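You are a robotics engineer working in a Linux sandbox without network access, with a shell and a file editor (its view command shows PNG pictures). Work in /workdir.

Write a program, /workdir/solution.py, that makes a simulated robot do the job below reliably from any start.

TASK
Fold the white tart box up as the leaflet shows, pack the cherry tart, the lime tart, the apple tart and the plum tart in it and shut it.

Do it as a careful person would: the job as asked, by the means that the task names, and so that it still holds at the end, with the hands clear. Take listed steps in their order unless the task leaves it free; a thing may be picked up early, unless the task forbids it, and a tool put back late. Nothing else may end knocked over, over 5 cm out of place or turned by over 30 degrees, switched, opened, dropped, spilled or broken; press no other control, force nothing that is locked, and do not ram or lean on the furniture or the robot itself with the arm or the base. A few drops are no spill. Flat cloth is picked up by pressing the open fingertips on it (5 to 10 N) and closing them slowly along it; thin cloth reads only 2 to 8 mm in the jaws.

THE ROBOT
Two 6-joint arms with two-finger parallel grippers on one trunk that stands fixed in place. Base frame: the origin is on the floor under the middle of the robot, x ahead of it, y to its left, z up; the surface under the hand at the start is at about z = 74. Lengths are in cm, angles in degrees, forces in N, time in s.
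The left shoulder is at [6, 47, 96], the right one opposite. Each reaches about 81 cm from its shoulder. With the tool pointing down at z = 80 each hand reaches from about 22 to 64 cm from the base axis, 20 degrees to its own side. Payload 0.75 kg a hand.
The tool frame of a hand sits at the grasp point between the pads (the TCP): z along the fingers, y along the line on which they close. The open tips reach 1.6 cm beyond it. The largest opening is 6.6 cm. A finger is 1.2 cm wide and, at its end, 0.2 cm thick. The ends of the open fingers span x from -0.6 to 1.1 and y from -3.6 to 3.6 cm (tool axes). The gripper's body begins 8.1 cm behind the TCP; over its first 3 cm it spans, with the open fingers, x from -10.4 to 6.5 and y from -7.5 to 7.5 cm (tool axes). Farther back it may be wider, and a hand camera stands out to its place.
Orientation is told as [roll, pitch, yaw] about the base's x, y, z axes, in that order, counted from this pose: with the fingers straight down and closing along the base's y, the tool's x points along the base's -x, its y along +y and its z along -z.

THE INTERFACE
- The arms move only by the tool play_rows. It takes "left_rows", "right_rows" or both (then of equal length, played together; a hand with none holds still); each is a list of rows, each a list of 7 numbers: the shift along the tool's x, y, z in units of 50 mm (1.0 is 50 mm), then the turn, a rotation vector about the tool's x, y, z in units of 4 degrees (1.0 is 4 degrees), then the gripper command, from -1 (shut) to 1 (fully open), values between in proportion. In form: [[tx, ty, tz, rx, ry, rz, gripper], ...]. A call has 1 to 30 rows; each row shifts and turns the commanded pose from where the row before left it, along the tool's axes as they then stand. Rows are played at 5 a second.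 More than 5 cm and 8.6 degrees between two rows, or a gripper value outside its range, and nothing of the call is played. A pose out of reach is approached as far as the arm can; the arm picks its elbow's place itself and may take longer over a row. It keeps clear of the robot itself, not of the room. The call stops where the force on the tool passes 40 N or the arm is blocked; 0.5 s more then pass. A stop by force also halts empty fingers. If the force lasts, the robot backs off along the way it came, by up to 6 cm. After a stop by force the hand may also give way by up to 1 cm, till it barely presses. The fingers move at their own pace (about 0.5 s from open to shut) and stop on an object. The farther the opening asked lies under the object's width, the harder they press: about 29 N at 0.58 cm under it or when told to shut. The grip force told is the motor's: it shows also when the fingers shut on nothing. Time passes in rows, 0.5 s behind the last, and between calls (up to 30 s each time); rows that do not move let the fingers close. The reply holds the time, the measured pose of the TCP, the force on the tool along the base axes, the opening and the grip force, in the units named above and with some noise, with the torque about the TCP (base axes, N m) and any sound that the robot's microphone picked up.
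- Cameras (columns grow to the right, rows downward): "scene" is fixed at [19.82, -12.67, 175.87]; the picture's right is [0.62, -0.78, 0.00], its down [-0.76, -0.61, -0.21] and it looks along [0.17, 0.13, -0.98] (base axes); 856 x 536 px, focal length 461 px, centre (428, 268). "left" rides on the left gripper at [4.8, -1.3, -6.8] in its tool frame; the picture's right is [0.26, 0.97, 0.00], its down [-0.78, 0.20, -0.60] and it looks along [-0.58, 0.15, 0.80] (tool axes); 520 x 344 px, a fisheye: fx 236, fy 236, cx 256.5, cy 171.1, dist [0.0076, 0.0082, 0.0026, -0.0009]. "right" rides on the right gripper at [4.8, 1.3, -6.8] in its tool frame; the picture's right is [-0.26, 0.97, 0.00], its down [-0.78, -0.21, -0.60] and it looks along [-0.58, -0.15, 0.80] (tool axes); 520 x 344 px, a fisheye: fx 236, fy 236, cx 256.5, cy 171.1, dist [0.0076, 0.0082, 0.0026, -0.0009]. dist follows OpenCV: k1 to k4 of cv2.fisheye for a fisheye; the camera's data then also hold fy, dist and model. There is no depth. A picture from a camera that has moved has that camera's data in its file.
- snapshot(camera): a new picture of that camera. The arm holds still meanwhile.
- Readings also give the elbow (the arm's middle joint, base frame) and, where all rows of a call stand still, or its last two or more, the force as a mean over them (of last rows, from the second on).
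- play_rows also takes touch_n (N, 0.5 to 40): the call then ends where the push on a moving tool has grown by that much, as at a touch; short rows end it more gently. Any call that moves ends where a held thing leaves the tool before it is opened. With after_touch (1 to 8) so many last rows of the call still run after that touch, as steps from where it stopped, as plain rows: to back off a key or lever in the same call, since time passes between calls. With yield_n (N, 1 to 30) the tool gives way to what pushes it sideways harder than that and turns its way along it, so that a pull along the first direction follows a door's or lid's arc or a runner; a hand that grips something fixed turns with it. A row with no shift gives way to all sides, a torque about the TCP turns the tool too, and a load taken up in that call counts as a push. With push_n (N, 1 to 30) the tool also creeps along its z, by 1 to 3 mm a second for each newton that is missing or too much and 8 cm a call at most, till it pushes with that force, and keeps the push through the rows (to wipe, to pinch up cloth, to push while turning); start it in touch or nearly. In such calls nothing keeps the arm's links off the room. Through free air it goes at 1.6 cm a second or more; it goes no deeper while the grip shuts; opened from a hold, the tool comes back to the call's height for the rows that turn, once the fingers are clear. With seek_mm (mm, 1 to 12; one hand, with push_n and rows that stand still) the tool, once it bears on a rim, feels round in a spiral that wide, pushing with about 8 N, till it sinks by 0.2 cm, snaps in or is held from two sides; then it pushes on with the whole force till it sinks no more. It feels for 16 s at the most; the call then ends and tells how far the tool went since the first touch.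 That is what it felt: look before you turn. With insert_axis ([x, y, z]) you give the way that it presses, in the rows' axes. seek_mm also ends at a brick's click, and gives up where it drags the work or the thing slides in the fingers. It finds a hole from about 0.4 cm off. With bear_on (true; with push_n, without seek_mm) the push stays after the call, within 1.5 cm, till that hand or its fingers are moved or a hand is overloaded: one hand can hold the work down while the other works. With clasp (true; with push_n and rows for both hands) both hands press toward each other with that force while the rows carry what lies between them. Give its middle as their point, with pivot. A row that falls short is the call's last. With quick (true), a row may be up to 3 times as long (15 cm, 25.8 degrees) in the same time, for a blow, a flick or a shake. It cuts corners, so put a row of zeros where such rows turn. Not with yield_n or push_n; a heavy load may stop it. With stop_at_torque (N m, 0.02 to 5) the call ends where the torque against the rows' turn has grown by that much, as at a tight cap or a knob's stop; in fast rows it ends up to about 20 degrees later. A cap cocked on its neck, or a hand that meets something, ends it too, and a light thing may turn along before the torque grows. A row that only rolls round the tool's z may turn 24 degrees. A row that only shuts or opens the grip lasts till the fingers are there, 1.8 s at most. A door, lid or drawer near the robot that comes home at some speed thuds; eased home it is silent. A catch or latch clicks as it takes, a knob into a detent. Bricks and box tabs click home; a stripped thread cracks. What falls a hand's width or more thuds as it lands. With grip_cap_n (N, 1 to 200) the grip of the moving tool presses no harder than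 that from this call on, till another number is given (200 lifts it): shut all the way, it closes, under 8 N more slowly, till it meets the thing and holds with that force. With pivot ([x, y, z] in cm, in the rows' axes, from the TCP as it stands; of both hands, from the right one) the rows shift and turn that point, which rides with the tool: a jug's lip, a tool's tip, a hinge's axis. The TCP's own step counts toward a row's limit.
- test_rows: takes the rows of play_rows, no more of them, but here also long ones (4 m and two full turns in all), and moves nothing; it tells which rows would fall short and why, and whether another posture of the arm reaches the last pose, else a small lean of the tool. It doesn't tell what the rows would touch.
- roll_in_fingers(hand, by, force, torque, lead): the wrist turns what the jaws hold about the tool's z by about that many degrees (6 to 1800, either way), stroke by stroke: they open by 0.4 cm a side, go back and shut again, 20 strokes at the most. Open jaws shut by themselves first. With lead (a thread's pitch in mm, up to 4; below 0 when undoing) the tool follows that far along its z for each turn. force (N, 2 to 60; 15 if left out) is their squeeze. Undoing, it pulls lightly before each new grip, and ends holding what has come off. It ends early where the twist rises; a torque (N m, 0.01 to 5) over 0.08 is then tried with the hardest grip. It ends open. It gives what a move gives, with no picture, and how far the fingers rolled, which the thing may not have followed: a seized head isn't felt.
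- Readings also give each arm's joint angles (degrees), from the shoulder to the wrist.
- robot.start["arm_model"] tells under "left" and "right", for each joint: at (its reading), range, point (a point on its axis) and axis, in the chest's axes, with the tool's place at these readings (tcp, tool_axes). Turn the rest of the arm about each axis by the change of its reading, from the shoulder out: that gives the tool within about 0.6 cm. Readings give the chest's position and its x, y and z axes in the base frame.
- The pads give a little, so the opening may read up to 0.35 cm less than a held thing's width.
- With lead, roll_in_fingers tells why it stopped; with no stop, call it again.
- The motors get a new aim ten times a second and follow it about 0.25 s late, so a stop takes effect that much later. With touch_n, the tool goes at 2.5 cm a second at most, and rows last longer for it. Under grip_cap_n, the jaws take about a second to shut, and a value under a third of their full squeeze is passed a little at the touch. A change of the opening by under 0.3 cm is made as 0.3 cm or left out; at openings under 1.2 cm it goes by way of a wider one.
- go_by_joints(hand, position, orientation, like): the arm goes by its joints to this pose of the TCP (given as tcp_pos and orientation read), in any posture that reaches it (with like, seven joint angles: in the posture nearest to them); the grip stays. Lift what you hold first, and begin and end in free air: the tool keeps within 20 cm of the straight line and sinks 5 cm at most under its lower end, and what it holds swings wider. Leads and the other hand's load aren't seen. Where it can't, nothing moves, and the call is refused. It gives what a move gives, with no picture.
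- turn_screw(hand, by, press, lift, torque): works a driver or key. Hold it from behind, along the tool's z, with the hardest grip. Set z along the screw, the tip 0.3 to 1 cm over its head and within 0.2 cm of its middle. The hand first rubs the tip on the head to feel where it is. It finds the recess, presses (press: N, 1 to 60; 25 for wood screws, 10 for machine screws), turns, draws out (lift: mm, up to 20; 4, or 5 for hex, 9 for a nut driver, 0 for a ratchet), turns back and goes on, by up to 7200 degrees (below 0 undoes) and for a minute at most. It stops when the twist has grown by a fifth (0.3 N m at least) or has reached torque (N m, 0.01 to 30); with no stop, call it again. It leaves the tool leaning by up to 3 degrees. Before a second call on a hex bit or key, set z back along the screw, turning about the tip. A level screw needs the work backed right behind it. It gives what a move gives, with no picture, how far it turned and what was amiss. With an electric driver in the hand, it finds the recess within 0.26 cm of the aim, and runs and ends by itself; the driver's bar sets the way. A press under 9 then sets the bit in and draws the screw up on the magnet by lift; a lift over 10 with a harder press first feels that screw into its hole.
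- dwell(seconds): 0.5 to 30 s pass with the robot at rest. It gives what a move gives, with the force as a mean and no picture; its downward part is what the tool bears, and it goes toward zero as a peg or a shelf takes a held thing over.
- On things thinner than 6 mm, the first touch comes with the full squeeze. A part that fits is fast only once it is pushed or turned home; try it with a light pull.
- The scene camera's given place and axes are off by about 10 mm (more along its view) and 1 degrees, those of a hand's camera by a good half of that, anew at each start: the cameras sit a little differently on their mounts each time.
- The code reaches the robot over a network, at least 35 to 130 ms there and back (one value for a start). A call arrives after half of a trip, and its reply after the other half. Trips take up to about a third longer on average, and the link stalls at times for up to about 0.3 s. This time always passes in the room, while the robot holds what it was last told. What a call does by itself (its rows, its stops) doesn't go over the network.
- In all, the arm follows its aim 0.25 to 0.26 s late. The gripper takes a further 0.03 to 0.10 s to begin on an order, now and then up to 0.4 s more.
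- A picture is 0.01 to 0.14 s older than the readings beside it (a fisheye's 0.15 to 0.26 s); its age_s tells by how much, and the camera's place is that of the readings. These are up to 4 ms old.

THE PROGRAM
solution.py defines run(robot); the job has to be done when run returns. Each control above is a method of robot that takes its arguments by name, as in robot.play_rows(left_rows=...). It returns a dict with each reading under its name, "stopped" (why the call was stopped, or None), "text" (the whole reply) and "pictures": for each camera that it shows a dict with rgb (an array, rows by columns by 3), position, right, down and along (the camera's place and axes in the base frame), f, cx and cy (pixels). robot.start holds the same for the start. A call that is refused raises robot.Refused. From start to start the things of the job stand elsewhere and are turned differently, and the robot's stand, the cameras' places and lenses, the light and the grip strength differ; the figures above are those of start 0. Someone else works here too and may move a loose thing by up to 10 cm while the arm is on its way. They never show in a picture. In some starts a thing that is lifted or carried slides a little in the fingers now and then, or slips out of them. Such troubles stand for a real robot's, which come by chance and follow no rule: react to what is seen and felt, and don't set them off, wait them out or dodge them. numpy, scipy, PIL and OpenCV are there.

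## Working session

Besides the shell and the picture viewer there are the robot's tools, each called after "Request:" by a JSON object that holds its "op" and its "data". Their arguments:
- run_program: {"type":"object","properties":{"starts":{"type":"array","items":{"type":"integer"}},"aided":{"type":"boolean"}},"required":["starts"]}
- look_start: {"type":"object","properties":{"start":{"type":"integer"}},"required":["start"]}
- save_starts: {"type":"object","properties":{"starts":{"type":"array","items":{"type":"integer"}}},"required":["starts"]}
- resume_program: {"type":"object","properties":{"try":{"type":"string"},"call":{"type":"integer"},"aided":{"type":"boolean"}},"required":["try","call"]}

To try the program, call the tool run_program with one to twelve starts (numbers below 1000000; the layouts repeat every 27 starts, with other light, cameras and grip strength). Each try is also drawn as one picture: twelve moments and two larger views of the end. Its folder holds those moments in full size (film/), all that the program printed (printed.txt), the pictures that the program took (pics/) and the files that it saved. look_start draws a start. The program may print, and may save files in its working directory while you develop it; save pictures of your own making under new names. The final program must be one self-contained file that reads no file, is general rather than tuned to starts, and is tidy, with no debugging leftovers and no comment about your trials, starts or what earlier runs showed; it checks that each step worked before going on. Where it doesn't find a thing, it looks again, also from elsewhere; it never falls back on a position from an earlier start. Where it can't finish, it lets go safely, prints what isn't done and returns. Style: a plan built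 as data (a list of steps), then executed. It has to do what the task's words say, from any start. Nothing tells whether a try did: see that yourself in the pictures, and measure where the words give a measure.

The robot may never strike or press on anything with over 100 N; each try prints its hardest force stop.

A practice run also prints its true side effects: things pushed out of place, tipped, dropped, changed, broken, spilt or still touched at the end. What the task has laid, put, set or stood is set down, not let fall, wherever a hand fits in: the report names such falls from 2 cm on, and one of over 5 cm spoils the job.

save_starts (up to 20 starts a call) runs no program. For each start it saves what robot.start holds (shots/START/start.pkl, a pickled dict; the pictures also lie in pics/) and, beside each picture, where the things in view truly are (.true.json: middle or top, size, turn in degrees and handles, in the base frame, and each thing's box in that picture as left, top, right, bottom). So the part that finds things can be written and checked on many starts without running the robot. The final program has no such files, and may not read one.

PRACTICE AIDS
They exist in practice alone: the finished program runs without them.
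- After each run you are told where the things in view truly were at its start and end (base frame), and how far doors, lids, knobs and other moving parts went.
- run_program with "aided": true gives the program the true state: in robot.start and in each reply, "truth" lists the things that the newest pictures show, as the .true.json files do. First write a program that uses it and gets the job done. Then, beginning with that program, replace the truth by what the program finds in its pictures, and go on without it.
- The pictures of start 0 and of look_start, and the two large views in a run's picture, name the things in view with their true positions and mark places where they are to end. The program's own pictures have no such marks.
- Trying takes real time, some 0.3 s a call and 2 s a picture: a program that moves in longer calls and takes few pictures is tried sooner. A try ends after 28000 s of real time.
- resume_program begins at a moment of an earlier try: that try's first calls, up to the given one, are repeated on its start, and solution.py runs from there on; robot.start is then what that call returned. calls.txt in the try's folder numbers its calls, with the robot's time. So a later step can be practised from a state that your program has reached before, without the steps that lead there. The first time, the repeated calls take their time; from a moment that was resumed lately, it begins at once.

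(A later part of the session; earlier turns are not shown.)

```bash
cd /workdir; python3 -c "
from PIL import Image
for k,rng in enumerate([range(6,15),range(15,27)]):
    W=Image.new('RGB',(642*3,402*4 if k else 402*3))
    for j,i in enumerate(rng):
        W.paste(Image.open(f'shots/{i}/pics/000_scene.png').resize((642,402),Image.LANCZOS),((j%3)*642,(j//3)*402))
    W.save(f'/tmp/b{k}.png')
"; cat shots/15/pics/000_scene.true.json
```

```text
{"time_s": 0.0, "things": [{"name": "white tart box", "centre": [49.7, -3.7, 74.1], "size": [16.3, 16.3, 0.3], "yaw": 6.0, "tilt": 0, "foot_top_z": [74.0, 74.3], "box": [306, 268, 455, 357]}, {"name": "cherry tart", "centre": [39.1, 33.6, 74.9], "size": [5.3, 5.3, 1.8], "yaw": 30.0, "tilt": 0, "foot_top_z": [74.0, 75.8], "box": [129, 431, 178, 473]}, {"name": "white tart box inside", "top": [49.7, -3.5, 74.3], "size": [13.6, 12.6], "yaw": 6.0}, {"name": "lime tart", "centre": [40.8, -38.2, 74.9], "size": [5.3, 5.3, 1.8], "yaw": 103.0, "tilt": 0, "foot_top_z": [74.0, 75.8], "box": [567, 249, 599, 273]}, {"name": "apple tart", "centre": [67.8, 30.1, 74.9], "size": [5.3, 5.3, 1.8], "yaw": 135.0, "tilt": 0, "foot_top_z": [74.0, 75.8], "box": [101, 307, 140, 336]}, {"name": "plum tart", "centre": [53.4, -34.6, 74.9], "size": [5.3, 5.3, 1.8], "yaw": 103.0, "tilt": 0, "foot_top_z": [74.0, 75.8], "box": [502, 226, 532, 248]}, {"name": "white tart box left back ear", "centre": [38.0, 5.9, 74.1], "handles": [[38.8, 8.2, 74.1]], "moves": "turns", "axis": [1.0, 0.1, 0.0], "pivot": [38.2, 3.0, 74.1], "now": 0.0, "shut_open": [90.0, 0.0], "box": [337, 356, 392, 389]}, {"name": "white tart box left lid wing", "centre": [38.0, 16.5, 74.1], "handles": [[36.3, 17.6, 74.1]], "moves": "turns", "axis": [-0.1, 1.0, 0.0], "pivot": [40.0, 16.4, 74.1],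 "now": 0.0, "shut_open": [90.0, 0.0], "box": [239, 372, 335, 434]}, {"name": "white tart box left front ear", "centre": [40.1, -15.4, 74.1], "handles": [[41.3, -17.6, 74.1]], "moves": "turns", "axis": [-1.0, -0.1, 0.0], "pivot": [39.7, -12.5, 74.1], "now": -0.0, "shut_open": [90.0, 0.0], "box": [455, 298, 499, 327]}, {"name": "white tart box left side", "centre": [39.0, -4.7, 74.1], "moves": "turns", "axis": [-0.1, 1.0, 0.0], "pivot": [41.6, -4.5, 74.1], "now": -0.0, "shut_open": [90.0, 0.0], "box": [370, 312, 477, 374]}, {"name": "white tart box back wall", "centre": [48.6, 7.0, 74.1], "moves": "turns", "axis": [1.0, 0.1, 0.0], "pivot": [48.9, 4.4, 74.1], "now": -0.0, "shut_open": [90.0, 0.0], "box": [277, 305, 369, 373]}, {"name": "white tart box lid", "centre": [47.6, 17.1, 74.1], "moves": "turns", "axis": [1.0, 0.1, 0.0], "pivot": [48.4, 9.5, 74.1], "now": 0.0, "shut_open": [90.0, 0.0], "box": [181, 319, 336, 424]}, {"name": "white tart box inner wall", "centre": [51.3, -20.1, 74.1], "handles": [[51.5, -21.8, 74.1]], "moves": "turns", "axis": [-1.0, -0.1, 0.0], "pivot": [51.1, -17.6, 74.1], "now": 0.0, "shut_open": [90.0, 0.0], "box": [418, 248, 501, 297]}, {"name": "white tart box wall top", "centre": [51.0, -17.2, 74.1], "moves": "turns", "axis": [-1.0, -0.1, 0.0], "pivot": [51.0, -16.9, 74.1], "now": -0.0, "shut_open": [90.0, 0.0], "box": [415, 257, 481, 298]}, {"name": "white tart box front wall", "centre": [50.7, -14.4, 74.1], "moves": "turns", "axis": [-1.0, -0.1, 0.0], "pivot": [50.5, -11.8, 74.1], "now": -0.0, "shut_open": [90.0, 0.0], "box": [390, 257, 480, 312]}, {"name": "white tart box lid flap", "centre": [46.7, 26.8, 74.1], "handles": [[46.5, 28.2, 74.1]], "moves": "turns", "axis": [1.0, 0.1, 0.0], "pivot": [46.9, 24.7, 74.1], "now": 0.0, "shut_open":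 [90.0, 0.0], "box": [157, 363, 232, 433]}]}
```

View /tmp/b1.png

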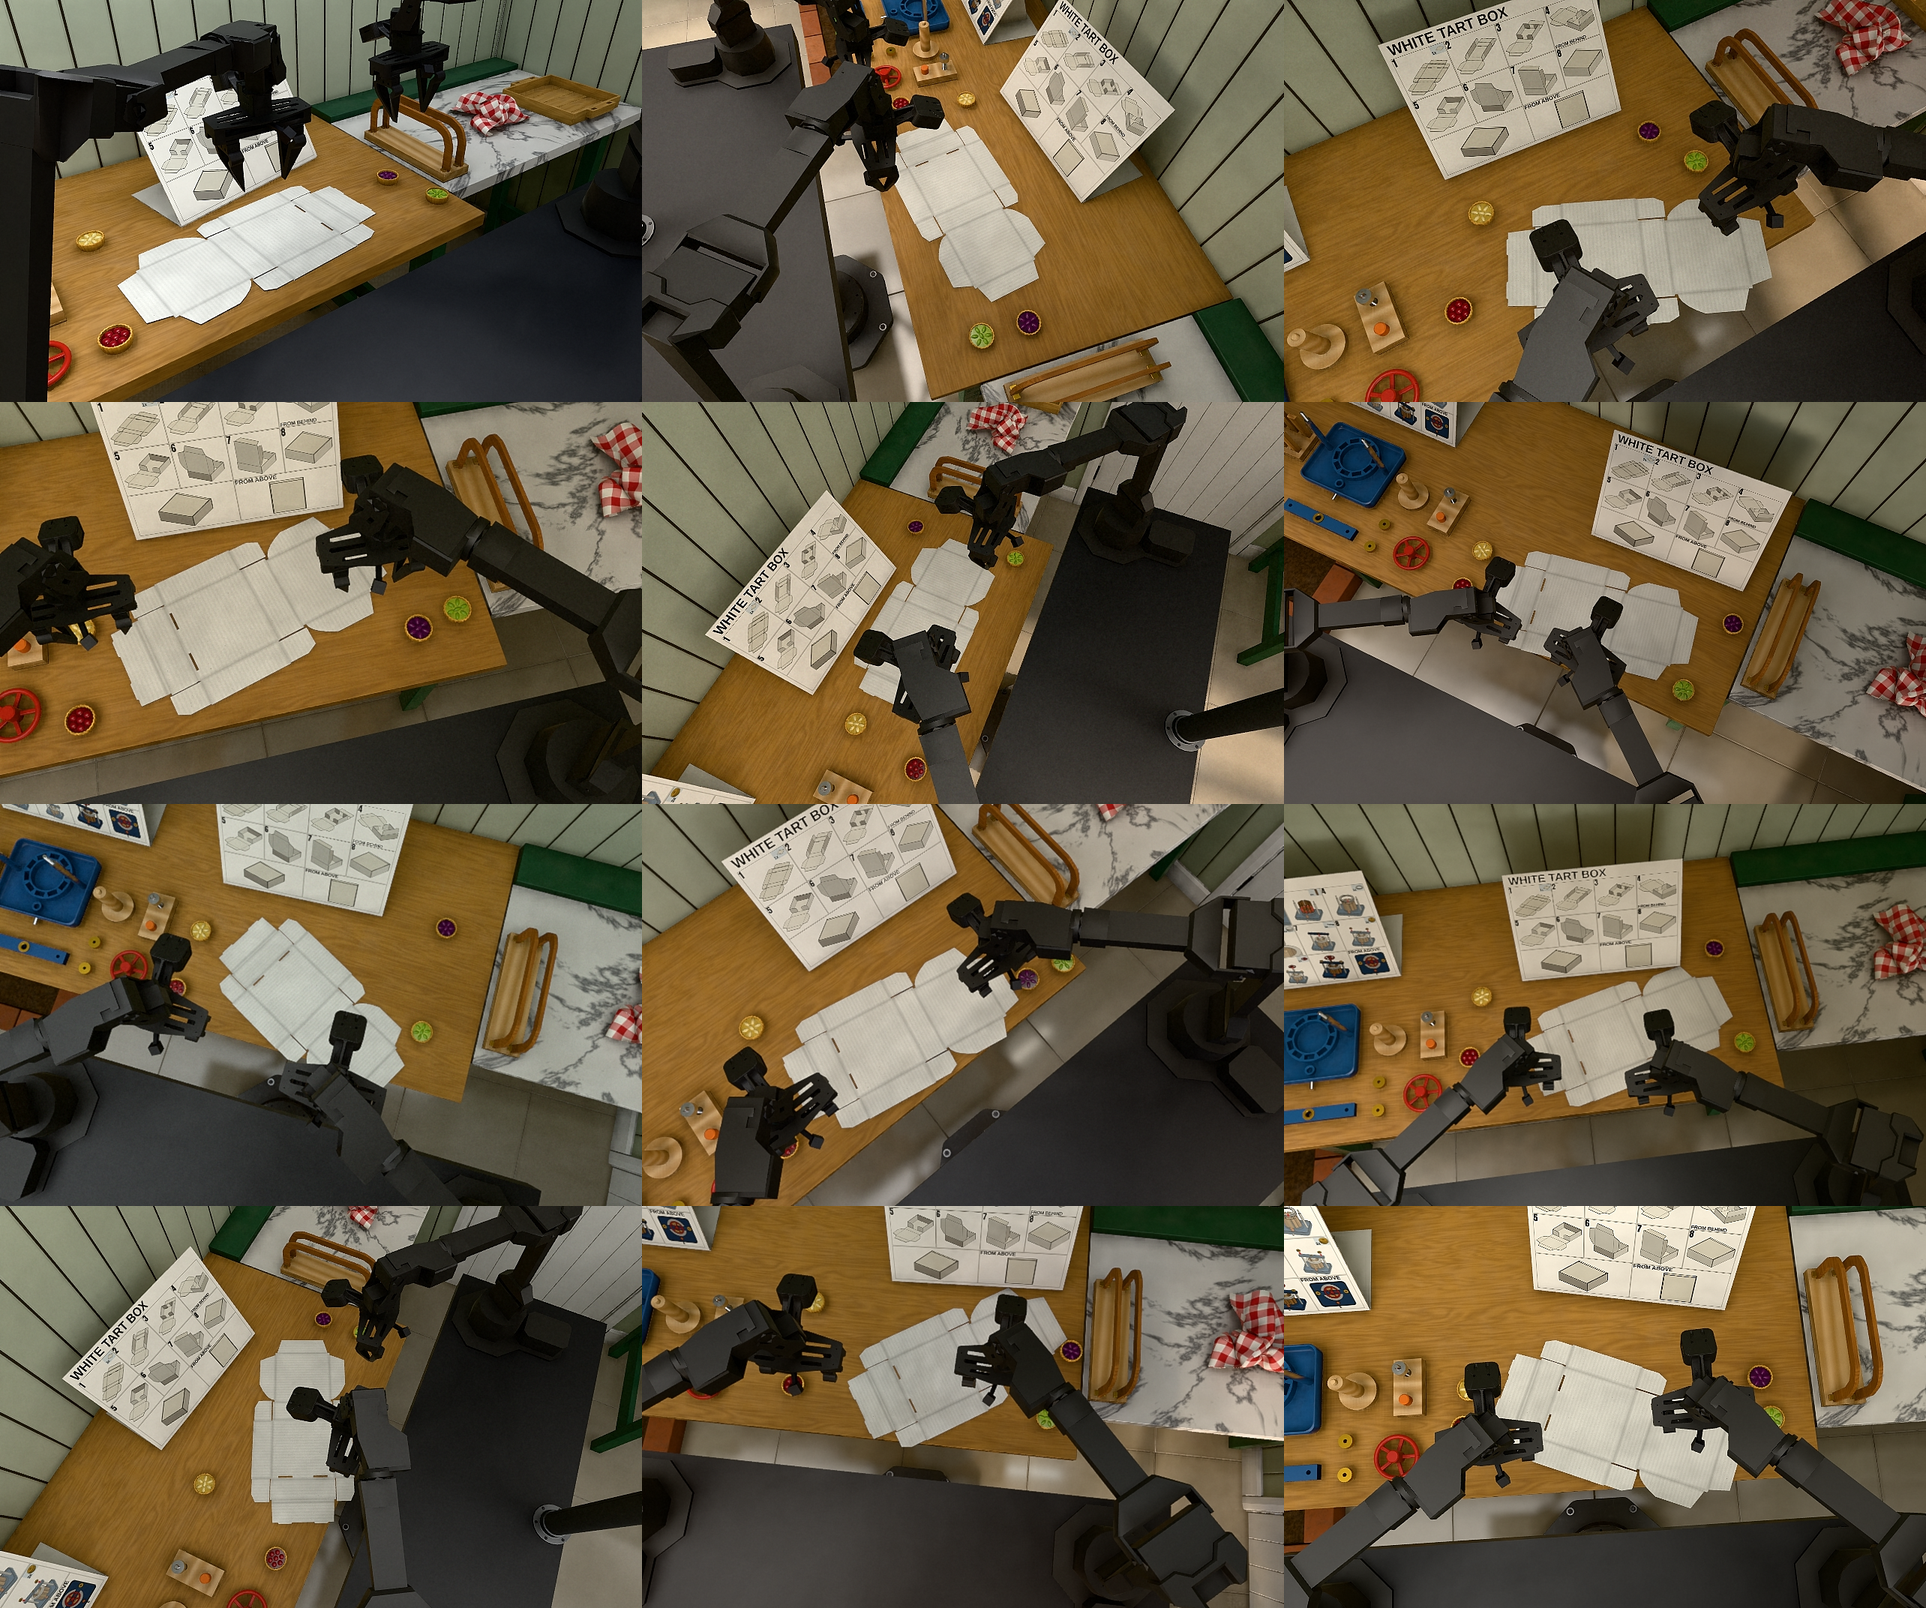

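```bash
mkdir -p /workdir/dev && cd /workdir/dev && cat > base.py <<'EOF'
import json, pickle, time
import numpy as np, cv2
from scipy.spatial.transform import Rotation as Rot
np.set_printoptions(precision=2, suppress=True, linewidth=200)
R0 = np.diag([-1., 1., -1.])
def rpy(o): return Rot.from_euler('xyz', o, degrees=True).as_matrix() @ R0
def to_rpy(R): return Rot.from_matrix(R @ R0).as_euler('xyz', degrees=True)
def rot(axis, deg):
    axis = np.array(axis, float); return Rot.from_rotvec(axis / np.linalg.norm(axis) * np.radians(deg)).as_matrix()
def project(pic, P):
    P = np.atleast_2d(np.array(P, float)) - pic['position']
    x, y, z = P @ pic['right'], P @ pic['down'], P @ pic['along']
    if pic.get('model') == 'fisheye':
        r = np.hypot(x, y) + 1e-12; th = np.arctan2(r, z); k = pic['dist']
        d = th * (1 + k[0]*th**2 + k[1]*th**4 + k[2]*th**6 + k[3]*th**8)
        return np.c_[pic['cx'] + pic['f'] * d * x / r, pic['cy'] + pic['fy'] * d * y / r]
    return np.c_[pic['cx'] + pic['f'] * x / z, pic['cy'] + pic['f'] * y / z]
def rays(pic, uv):
    uv = np.atleast_2d(np.array(uv, float))
    x = (uv[:, 0] - pic['cx']) / pic['f']; y = (uv[:, 1] - pic['cy']) / pic.get('fy', pic['f'])
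    z = np.ones(len(x))
    if pic.get('model') == 'fisheye':
        d = np.hypot(x, y) + 1e-12; th = d.copy(); k = pic['dist']
        for _ in range(8): th = d / (1 + k[0]*th**2 + k[1]*th**4 + k[2]*th**6 + k[3]*th**8)
        x, y, z = x / d * np.sin(th), y / d * np.sin(th), np.cos(th)
    return np.outer(x, pic['right']) + np.outer(y, pic['down']) + np.outer(z, pic['along'])
def on_plane(pic, uv, z):
    r = rays(pic, uv); t = (z - pic['position'][2]) / r[:, 2]
    return np.array(pic['position']) + r * t[:, None]
EOF
python3 -c "
from base import *
for s,px in [(0,[(447,86),(576,205),(584,418),(712,190),(30,0)]),(5,[(382,160),(594,178),(637,348),(625,22),(0,300)])]:
    d=pickle.load(open(f'../shots/{s}/start.pkl','rb'))
    print(on_plane(d['pictures']['scene'],px,74))
for s in range(27):
    d=pickle.load(open(f'../shots/{s}/start.pkl','rb'))
    print(s,d['left_tcp_pos'],d['right_tcp_pos'],d['pictures']['scene']['position'],d['pictures']['scene']['f'],d['pictures']['left']['f'],d['pictures']['left']['cx'])
"

```

```text
[[ 76.08  26.3   74.  ]
 [ 70.44 -16.39  74.  ]
 [ 32.39 -44.82  74.  ]
 [ 93.45 -39.22  74.  ]
 [ 28.23 126.08  74.  ]]
[[ 66.11   2.24  74.  ]
 [ 63.92 -40.35  74.  ]
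 [ 29.62 -47.31  74.  ]
 [101.25 -48.1   74.  ]
 [ 33.78  72.57  74.  ]]
0 [39.94, 22.18, 99.23] [34.36, -7.49, 98.9] [ 19.82 -12.67 175.87] 460.8 236.0 256.5
1 [34.14, 9.0, 98.41] [31.01, -16.92, 105.49] [  4.69  25.63 207.31] 736.3 236.0 256.5
2 [37.2, 18.93, 100.75] [28.11, -6.57, 106.88] [ 16.51   7.08 180.49] 614.4 236.0 256.5
3 [36.64, 20.18, 101.9] [33.45, -11.11, 104.3] [ -2.33   6.35 201.68] 736.3 236.0 256.5
4 [28.05, 7.26, 107.22] [36.54, -20.1, 97.14] [ 26.86 -31.34 179.71] 632.2 236.0 256.5
5 [27.49, 8.93, 105.38] [32.48, -13.83, 98.96] [ -0.95  -9.89 207.99] 736.3 236.0 256.5
6 [36.83, 19.66, 97.2] [39.29, -13.71, 96.97] [ 24.92  16.25 172.45] 574.2 236.0 256.5
7 [33.41, 11.61, 103.41] [30.78, -17.43, 107.0] [  9.11 -20.   208.87] 736.3 236.0 256.5
8 [39.68, 12.97, 96.4] [32.75, -13.2, 100.36] [ 16.19  -9.22 180.04] 541.5 236.0 256.5
9 [35.96, 21.29, 103.76] [33.08, -12.08, 98.16] [ 23.47   9.14 182.66] 402.4 236.0 256.5
10 [32.45, 13.99, 102.72] [32.17, -14.4, 102.76] [ 18.89  -5.72 178.81] 557.4 236.0 256.5
11 [34.14, 8.96, 100.45] [37.96, -17.23, 96.97] [ 27.65  17.3  171.76] 501.5 236.0 256.5
12 [32.48, 13.97, 101.42] [35.87, -21.43, 105.87] [ 20.66  21.91 170.75] 515.3 236.0 256.5
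13 [32.33, 14.29, 98.92] [33.29, -11.72, 104.94] [ 25.5  -17.44 178.83] 502.4 236.0 256.5
14 [35.56, 22.01, 103.43] [32.76, -13.02, 99.12] [ 21.76 -10.42 171.17] 736.3 236.0 256.5
15 [33.96, 9.6, 98.97] [35.7, -21.66, 101.5] [-25.72  39.76 136.38] 697.1 236.0 256.5
16 [32.85, 13.1, 98.8] [32.5, -13.85, 104.0] [ 33.71 -58.87 164.98] 566.2 236.0 256.5
17 [26.69, 11.24, 107.2] [31.88, -15.24, 106.1] [ 16.57  15.33 171.37] 677.4 236.0 256.5
18 [38.08, 17.14, 97.5] [35.77, -21.55, 102.98] [  5.98  -6.33 172.74] 736.3 236.0 256.5
19 [31.23, 16.7, 105.78] [32.73, -13.28, 105.84] [ 20.83  30.18 172.52] 505.8 236.0 256.5
20 [33.66, 10.65, 97.61] [33.06, -12.29, 101.02] [ 15.87 -26.01 207.22] 736.3 236.0 256.5
21 [30.9, 17.34, 107.1] [26.65, -11.16, 107.31] [ 29.53  -9.03 175.76] 563.0 236.0 256.5
22 [36.57, 20.24, 99.18] [37.05, -19.13, 96.82] [ 20.48   2.82 179.56] 642.4 236.0 256.5
23 [31.86, 15.42, 102.23] [26.94, -10.43, 106.8] [  5.14   1.88 207.47] 736.3 236.0 256.5
24 [27.55, 9.06, 106.99] [32.18, -14.55, 104.81] [ 25.81  30.46 177.14] 539.5 236.0 256.5
25 [33.8, 10.24, 102.52] [35.98, -21.18, 98.19] [ 17.65 -16.45 174.68] 577.2 236.0 256.5
26 [32.98, 12.8, 98.73] [36.92, -19.32, 97.0] [ 25.58  -4.25 178.85] 664.7 236.0 256.5
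```

```bash
cd /workdir/dev && cat > bot0.py <<'EOF'
class Bot:
    def __init__(s, robot):
        s.r = robot; s.last = robot.start
        s.cmd = {h: s.pose(h) for h in ('left', 'right')}
        s.grip = {h: s.last[h + '_width'] / 3.3 - 1 for h in ('left', 'right')}
        s.n = 0
    def pose(s, h): return np.array(s.last[h + '_tcp_pos'], float), rpy(s.last[h + '_orientation'])
    def rows(s, h, way, n_min=1, step=2.5, turn=6.):
        p, R = s.cmd[h]; out = []; g = s.grip[h]
        for w in way:
            p1, R1 = np.array(w[0], float), w[1]
            g = w[2] if len(w) > 2 else g
            rv = Rot.from_matrix(R.T @ R1).as_rotvec()
            n = max(n_min, int(np.ceil(np.linalg.norm(p1 - p) / step)), int(np.ceil(np.degrees(np.linalg.norm(rv)) / turn)))
            dp = (p1 - p) / n
            for i in range(n):
                out.append([*(R.T @ dp / 5), *(np.degrees(rv / n) / 4), float(np.clip(g, -1, 1))])
                R = R @ Rot.from_rotvec(rv / n).as_matrix(); p = p + dp
        return out, (p, R), g
    def go(s, left=None, right=None, step=2.5, turn=6., n_min=1, hold=0, verbose=True, **kw):
        plans = {h: s.rows(h, w, n_min, step, turn) for h, w in (('left', left), ('right', right)) if w}
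        n = max(len(p[0]) for p in plans.values()) + hold
        for h, p in plans.items():
            p[0].extend([[0] * 6 + [p[0][-1][6]]] * (n - len(p[0])))
        for i in range(0, n, 30):
            s.last = s.r.play_rows(**{h + '_rows': [[float(v) for v in r] for r in p[0][i:i + 30]] for h, p in plans.items()}, **kw)
            s.n += 1
            if s.last['stopped']: break
        for h, p in plans.items():
            s.cmd[h] = s.pose(h) if s.last['stopped'] else p[1]; s.grip[h] = p[2]
            if verbose: s.show(h)
        return s.last
    def show(s, h):
        L = s.last
        print(f"[{s.n}] t={L['clock']:.1f} {h} cmd {s.cmd[h][0]} {to_rpy(s.cmd[h][1])} got {np.array(L[h+'_tcp_pos'])} {L[h+'_orientation']} F {L[h+'_wrist_force']} w {L[h+'_width']} gf {L[h+'_finger_force']} stop {L['stopped']}")
    def snap(s, cam):
        r = s.r.snapshot(camera=cam); s.n += 1
        s.truth = r.get('truth')
        return r['pictures'][cam]
EOF
cat > e1.py <<'EOF'
def run(robot):
    b = Bot(robot)
    print(robot.start.keys()); print(robot.start.get('truth'))
    r = b.go(left=[([40, 35, 100], R0)], right=[([40, -30, 100], R0)])
    print(r['text']); print(r.keys(), r['pictures'].keys())
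    for i in range(3):
        r = b.go(left=[b.cmd['left']], right=[b.cmd['right']])
    b.snap('scene')
    r = b.go(left=[([58, 8, 92], rot([0,1,0], -25) @ R0)])
    print(r['text'])
    b.snap('left')
    r = b.go(left=[([64, 14, 90], rot([0,1,0], -25) @ R0)])
    b.snap('left')
    r = b.go(left=[([62, 0, 90], rot([0,1,0], -25) @ R0)])
    b.snap('left')
    r = b.go(left=[([42, 20, 86], rot([0,1,0], 20) @ R0)])
    b.snap('left')
    r = b.go(left=[([42, 30, 100], R0)], right=[([42, -8, 86], rot([0,1,0], 20) @ R0)])
    r = robot.snapshot(camera='right'); print(r['text']); print(r.keys())
    print(robot.test_rows(left_rows=[[-10,0,0,0,0,0,1]]))
    print([m for m in dir(robot) if not m.startswith('_')])
EOF
cat base.py bot0.py e1.py > ../solution.py
```

```text
(no output)
```

Request:
{"op": "run_program", "data": {"starts": [0], "aided": true}}

```text
start 0: the program ran to its end; ended at 17 s after 16 calls; force stops 0; side effects: none; picture: runs/003_start0/film.png
truly, at the start (base frame, cm): white tart box middle [47.6, 12.5, 74.1], turned -176.0 degrees; cherry tart middle [43.9, 37.9, 74.9], turned -152.0 degrees; white tart box inside top [47.6, 12.4, 74.3], turned -176.0 degrees; lime tart middle [33.6, -30.4, 74.9], turned -63.0 degrees; apple tart middle [30.5, 34.5, 74.9], turned -79.0 degrees; plum tart middle [58.9, -30.3, 74.9], turned -46.0 degrees; white tart box right lid wing middle [39.5, -9.4, 74.1], turned to 0.0 degrees (shut 90.0, open 0.0); white tart box right front ear middle [36.1, 22.5, 74.1], turned to -0.0 degrees (shut 90.0, open 0.0); white tart box front wall middle [46.8, 23.2, 74.1], turned to -0.0 degrees (shut 90.0, open 0.0); white tart box wall top middle [46.6, 26.1, 74.1], turned to -0.0 degrees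 (shut 90.0, open 0.0); white tart box right back ear middle [37.7, 1.1, 74.1], turned to 0.0 degrees (shut 90.0, open 0.0); white tart box inner wall middle [46.4, 29.0, 74.1], turned to -0.0 degrees (shut 90.0, open 0.0); white tart box right side middle [36.9, 11.7, 74.1], turned to -0.0 degrees (shut 90.0, open 0.0); white tart box lid middle [49.1, -8.3, 74.1], turned to 0.0 degrees (shut 90.0, open 0.0); white tart box back wall middle [48.4, 1.8, 74.1], turned to -0.0 degrees (shut 90.0, open 0.0); white tart box lid flap middle [49.9, -18.0, 74.1], turned to 0.0 degrees (shut 90.0, open 0.0)
truly, at the end (base frame, cm): white tart box middle [47.6, 12.5, 74.1], turned -176.0 degrees; cherry tart middle [43.9, 37.9, 74.9], turned -152.0 degrees; white tart box inside top [47.6, 12.4, 74.3], turned -176.0 degrees; lime tart middle [33.6, -30.4, 74.9], turned -63.0 degrees; apple tart middle [30.5, 34.5, 74.9], turned -79.0 degrees; plum tart middle [58.9, -30.3, 74.9], turned -46.0 degrees; white tart box right lid wing middle [39.5, -9.4, 74.1], turned to 0.0 degrees (shut 90.0, open 0.0); white tart box lid middle [49.1, -8.3, 74.1], turned to 0.0 degrees (shut 90.0, open 0.0); white tart box right back ear middle [37.7, 1.1, 74.1], turned to 0.0 degrees (shut 90.0, open 0.0); white tart box back wall middle [48.4, 1.8, 74.1], turned to -0.0 degrees (shut 90.0, open 0.0); white tart box lid flap middle [49.9, -18.0, 74.1], turned to 0.0 degrees (shut 90.0, open 0.0); white tart box left lid wing middle [58.8, -7.9, 74.1], turned to 0.0 degrees (shut 90.0, open 0.0); white tart box left back ear middle [59.0, 2.7, 74.1], turned to 0.0 degrees (shut 90.0, open 0.0); drain bung middle [46.8, 47.0, 77.1], turned -90.0 degrees; white tart box right side middle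 [36.9, 11.7, 74.1], turned to -0.0 degrees (shut 90.0, open 0.0); press spindle middle [52.8, 47.0, 78.3], turned -90.0 degrees
truly, parts that move: white tart box right lid wing turns from 90 (shut) to 0 (open) degrees: 0 at the start, 0 to 0 on the way, 0 at the end; white tart box right front ear turns from 90 (shut) to 0 (open) degrees: -0 at the start, -0 to -0 on the way, -0 at the end; white tart box front wall turns from 90 (shut) to 0 (open) degrees: -0 at the start, -0 to -0 on the way, -0 at the end; white tart box wall top turns from 90 (shut) to 0 (open) degrees: -0 at the start, -0 to -0 on the way, -0 at the end; white tart box right back ear turns from 90 (shut) to 0 (open) degrees: 0 at the start, 0 to 0 on the way, 0 at the end; white tart box inner wall turns from 90 (shut) to 0 (open) degrees: -0 at the start, -0 to -0 on the way, -0 at the end; white tart box right side turns from 90 (shut) to 0 (open) degrees: -0 at the start, -0 to -0 on the way, -0 at the end; white tart box lid turns from 90 (shut) to 0 (open) degrees: 0 at the start, 0 to 0 on the way, 0 at the end
size': [5.3, 5.3, 1.8], 'yaw': -152.0, 'tilt': 0, 'foot_top_z': [74.0, 75.8]}, {'name': 'white tart box inside', 'top': [47.6, 12.4, 74.3], 'size': [13.6, 12.6], 'yaw': -176.0}, {'name': 'lime tart', 'centre': [33.6, -30.4, 74.9], 'size': [5.3, 5.3, 1.8], 'yaw': -63.0, 'tilt': 0, 'foot_top_z': [74.0, 75.8]}, {'name': 'apple tart', 'centre': [30.5, 34.5, 74.9], 'size': [5.3, 5.3, 1.8], 'yaw': -79.0, 'tilt': 0, 'foot_top_z': [74.0, 75.8]}, {'name': 'plum tart', 'centre': [58.9, -30.3, 74.9], 'size': [5.3, 5.3, 1.8], 'yaw': -46.0, 'tilt': 0, 'foot_top_z': [74.0, 75.8]}, {'name': 'white tart box right lid wing', 'centre': [39.5, -9.4, 74.1], 'handles': [[38.1, -10.7, 74.1]], 'moves':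 'turns', 'axis': [-0.07, 1.0, 0.0], 'pivot': [41.5, -8.9, 74.1], 'now': 0.0, 'shut_open': [90.0, 0.0]}, {'name': 'white tart box lid', 'centre': [49.1, -8.3, 74.1], 'moves': 'turns', 'axis': [-1.0, -0.07, 0.0], 'pivot': [48.6, -0.7, 74.1], 'now': 0.0, 'shut_open': [90.0, 0.0]}, {'name': 'white tart box right back ear', 'centre': [37.7, 1.1, 74.1], 'handles': [[38.3, -1.1, 74.1]], 'moves': 'turns', 'axis': [-1.0, -0.07, 0.0], 'pivot': [37.4, 3.9, 74.1], 'now': 0.0, 'shut_open': [90.0, 0.0]}, {'name': 'white tart box back wall', 'centre': [48.4, 1.8, 74.1], 'moves': 'turns', 'axis': [-1.0, -0.07, 0.0], 'pivot': [48.2, 4.4, 74.1], 'now': -0.0, 'shut_open': [90.0, 0.0]}, {'name': 'white tart box lid flap', 'centre': [49.9, -18.0, 74.1], 'handles': [[50.0, -19.4, 74.1]], 'moves': 'turns', 'axis': [-1.0, -0.07, 0.0], 'pivot': [49.7, -15.9, 74.1], 'now': 0.0, 'shut_open': [90.0, 0.0]}, {'name': 'white tart box left lid wing', 'centre': [58.8, -7.9, 74.1], 'handles': [[60.4, -9.0, 74.1]], 'moves': 'turns', 'axis': [0.07, -1.0, 0.0], 'pivot': [56.8, -7.8, 74.1], 'now': 0.0, 'shut_open': [90.0, 0.0]}, {'name': 'white tart box left back ear', 'centre': [59.0, 2.7, 74.1], 'handles': [[58.2, 0.4, 74.1]], 'moves': 'turns', 'axis': [-1.0, -0.07, 0.0], 'pivot': [58.9, 5.5, 74.1], 'now': 0.0, 'shut_open': [90.0, 0.0]}, {'name': 'drain bung', 'centre': [46.8, 47.0, 77.1], 'size': [2.2, 2.2, 2.8], 'yaw': -90.0, 'tilt': 0, 'foot_top_z': [75.7, 78.5]}, {'name': 'white tart box right side', 'centre': [36.9, 11.7, 74.1], 'moves': 'turns', 'axis': [-0.07, 1.0, 0.0], 'pivot': [39.5, 11.9, 74.1], 'now': -0.0, 'shut_open': [90.0, 0.0]}, {'name': 'press spindle', 'centre': [52.8, 47.0, 78.3], 'size': [2.8, 2.8, 7.6], 'yaw': -90.0, 'tilt': 0, 'foot_top_z': [74.5, 82.1]}], 'pictures': {}}
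['Refused', 'start']
```

```bash
cd /workdir/runs/003_start0; ls . pics film; cut -c1-400 printed.txt | grep -v "^\[{" | head -90; cat calls.txt | cut -c1-200
```

```text
.:
calls.txt
film
film.png
pics
printed.txt
solution.py

film:
00_0s.png
01_0s.png
02_5s.png
03_5s.png
04_5s.png
05_11s.png
06_11s.png
07_16s.png
08_16s.png
09_16s.png
10_17s.png
11_17s.png

pics:
000_left.json
000_left.png
000_right.json
000_right.png
000_scene.json
000_scene.png
005_scene.json
005_scene.png
007_left.json
007_left.png
009_left.json
009_left.png
012_left.json
012_left.png
014_left.json
014_left.png
017_right.json
017_right.png
dict_keys(['stopped', 'text', 'clock', 'left_tcp_pos', 'left_orientation', 'left_wrist_force', 'left_torque', 'left_width', 'left_finger_force', 'left_joint angles', 'left_elbow', 'right_tcp_pos', 'right_orientation', 'right_wrist_force', 'right_torque', 'right_width', 'right_finger_force', 'right_joint angles', 'right_elbow', 'chest position', 'chest axes', 'truth', 'pictures', 'arm_model'])
[1] t=2.6 left cmd [ 40.  35. 100.] [-0.  0.  0.] got [40.03 34.88 99.7 ] [-0.1, 0.3, 0.2] F [5.3, -2.9, 1.1] w 6.59 gf 0.2 stop None
[1] t=2.6 right cmd [ 40. -30. 100.] [ 0.  0. -0.] got [ 40.24 -29.66  99.59] [0.3, 0.5, -0.3] F [5.7, 2.5, 0.5] w 6.59 gf 0.2 stop None
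clock: 2.6
left_tcp_pos: [40.03, 34.88, 99.7]
left_orientation: [-0.1, 0.3, 0.2]
left_wrist_force: [5.3, -2.9, 1.1]
left_torque: [0.07, 0.05, 0.07]
left_width: 6.59
left_finger_force: 0.2
left_joint angles: [19.5, 1.7, 0.0, 100.1, 0.2, 78.5, 19.6]
left_elbow: [12.49, 44.71, 125.83]
right_tcp_pos: [40.24, -29.66, 99.59]
right_orientation: [0.3, 0.5, -0.3]
right_wrist_force: [5.7, 2.5, 0.5]
right_torque: [-0.06, 0.05, -0.03]
right_width: 6.59
right_finger_force: 0.2
right_joint angles: [26.6, 6.0, 0.0, 94.9, 0.5, 79.5, 26.8]
right_elbow: [14.1, -42.9, 125.21]
left joints allow a turn about the tool's z of: [190.0, -150.0]
right joints allow a turn about the tool's z of: [140.0, -200.0]
chest position: [0.02, 0.0, 95.99]
chest axes: [[1.0, 0.0, 0.0], [0.0, 1.0, 0.0], [0.0, 0.0, 1.0]]
dict_keys(['stopped', 'text', 'clock', 'left_tcp_pos', 'left_orientation', 'left_wrist_force', 'left_torque', 'left_width', 'left_finger_force', 'left_joint angles', 'left_elbow', 'right_tcp_pos', 'right_orientation', 'right_wrist_force', 'right_torque', 'right_width', 'right_finger_force', 'right_joint angles', 'right_elbow', "left joints allow a turn about the tool's z of", "right joints allow a
[2] t=3.3 left cmd [ 40.  35. 100.] [-0.  0.  0.] got [40.03 34.89 99.69] [-0.1, 0.3, 0.2] F [4.8, -2.2, 1.4] w 6.59 gf 0.0 stop None
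[2] t=3.3 right cmd [ 40. -30. 100.] [ 0.  0. -0.] got [ 40.21 -29.66  99.59] [0.3, 0.6, -0.2] F [5.1, 3.5, 0.8] w 6.59 gf 0.0 stop None
[3] t=4.1 left cmd [ 40.  35. 100.] [-0.  0.  0.] got [40.02 34.89 99.69] [-0.1, 0.3, 0.2] F [5.1, -1.6, 0.5] w 6.59 gf 0.1 stop None
[3] t=4.1 right cmd [ 40. -30. 100.] [ 0.  0. -0.] got [ 40.21 -29.67  99.59] [0.3, 0.6, -0.2] F [5.9, 2.4, 0.0] w 6.59 gf 0.0 stop None
[4] t=4.8 left cmd [ 40.  35. 100.] [-0.  0.  0.] got [40.01 34.89 99.69] [-0.1, 0.3, 0.2] F [5.6, -1.3, 0.9] w 6.59 gf 0.1 stop None
[4] t=4.8 right cmd [ 40. -30. 100.] [ 0.  0. -0.] got [ 40.2  -29.67  99.59] [0.3, 0.6, -0.2] F [5.1, 2.9, 1.2] w 6.59 gf 0.0 stop None
[6] t=8.2 left cmd [58.  8. 92.] [ -0. -25.   0.] got [58.01  7.98 91.89] [0.1, -24.5, 0.2] F [-7.0, 6.0, -0.5] w 6.59 gf 0.1 stop None
clock: 8.2
left_tcp_pos: [58.01, 7.98, 91.89]
left_orientation: [0.1, -24.5, 0.2]
left_wrist_force: [-7.0, 6.0, -0.5]
left_torque: [-0.01, 0.05, 0.09]
left_width: 6.59
left_finger_force: 0.1
left_joint angles: [41.8, 59.8, 0.0, 22.3, -16.4, 79.7, 42.3]
left_elbow: [27.61, 27.7, 106.02]
right_tcp_pos: [40.17, -29.67, 99.58]
right_orientation: [0.3, 0.6, -0.2]
right_wrist_force: [3.8, 1.9, 0.4]
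right_torque: [-0.06, 0.03, -0.05]
right_width: 6.59
right_finger_force: 0.0
right_joint angles: [26.6, 5.8, 0.0, 95.1, 0.6, 79.5, 26.7]
right_elbow: [14.0, -43.0, 125.22]
left joints allow a turn about the tool's z of: [210.0, -130.0]
chest position: [0.02, 0.0, 95.99]
chest axes: [[1.0, 0.0, 0.0], [0.0, 1.0, 0.0], [0.0, 0.0, 1.0]]
[8] t=9.6 left cmd [64. 14. 90.] [ -0. -25.   0.] got [62.3  12.41 90.16] [0.3, -24.3, 0.1] F [-2.3, 1.9, 0.5] w 6.59 gf 0.1 stop None
[10] t=10.7 left cmd [62. -0. 90.] [ -0. -25.   0.] got [62.38 12.36 90.44] [0.0, -24.7, 0.3] F [-1.2, 1.0, 1.8] w 6.59 gf 0.0 stop None
[12] t=13.7 left cmd [42. 20. 86.] [ 0. 20. -0.] got [42.51 32.16 85.87] [-0.1, 20.4, -0.1] F [7.0, -1.8, -2.2] w 6.59 gf 0.1 stop None
[14] t=16.5 left cmd [ 42.  30. 100.] [-0.  0.  0.] got [42.3  42.15 99.97] [-0.6, 0.4, 0.2] F [5.3, -0.8, -0.1] w 6.59 gf 0.0 stop None
[14] t=16.5 right cmd [42. -8. 86.] [ 0. 20.  0.] got [42.06 -7.99 86.42] [0.4, 19.9, 0.4] F [-7.9, -7.4, -0.4] w 6.59 gf 0.0 stop None
taken
dict_keys(['stopped', 'text', 'taken', 'truth', 'pictures'])
{'stopped': None, 'text': 'left hand would fall short: row 1 (row 1: the arm is stretched; short by 31.1 cm and 0.0 degrees; no clear posture reaches the last pose from here)', 'left hand would fall short': 'row 1 (row 1: the arm is stretched; short by 31.1 cm and 0.0 degrees; no clear posture reaches the last pose from here)', 'truth': [{'name': 'white tart box', 'centre': [47.6, 12.5, 74.1], 'si
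['Refused', 'start']
1 2.6 s play_rows
2 3.3 s play_rows
3 4.1 s play_rows
4 4.8 s play_rows
5 4.9 s snapshot
6 8.2 s play_rows
7 8.3 s snapshot
8 9.6 s play_rows
9 9.7 s snapshot
10 10.7 s play_rows
11 10.7 s snapshot
12 13.7 s play_rows
13 13.7 s snapshot
14 16.5 s play_rows
15 16.5 s snapshot
16 16.6 s test_rows
```

```bash
cd /workdir/runs/003_start0; python3 -c "
from PIL import Image
a=Image.open('pics/009_left.png').rotate(180).resize((1560,1032),Image.LANCZOS); a.save('/tmp/a.png')
W=Image.new('RGB',(1716,1072+0))
W.paste(Image.open('pics/005_scene.png').crop((300,100,620,330)).resize((960,690),Image.LANCZOS),(0,0))
W.paste(Image.open('pics/014_left.png').resize((756,500)),(960,0))
W.paste(Image.open('pics/017_right.png').resize((756,500)),(960,500))
W.save('/tmp/b.png')
"
```

```text
(no output)
```

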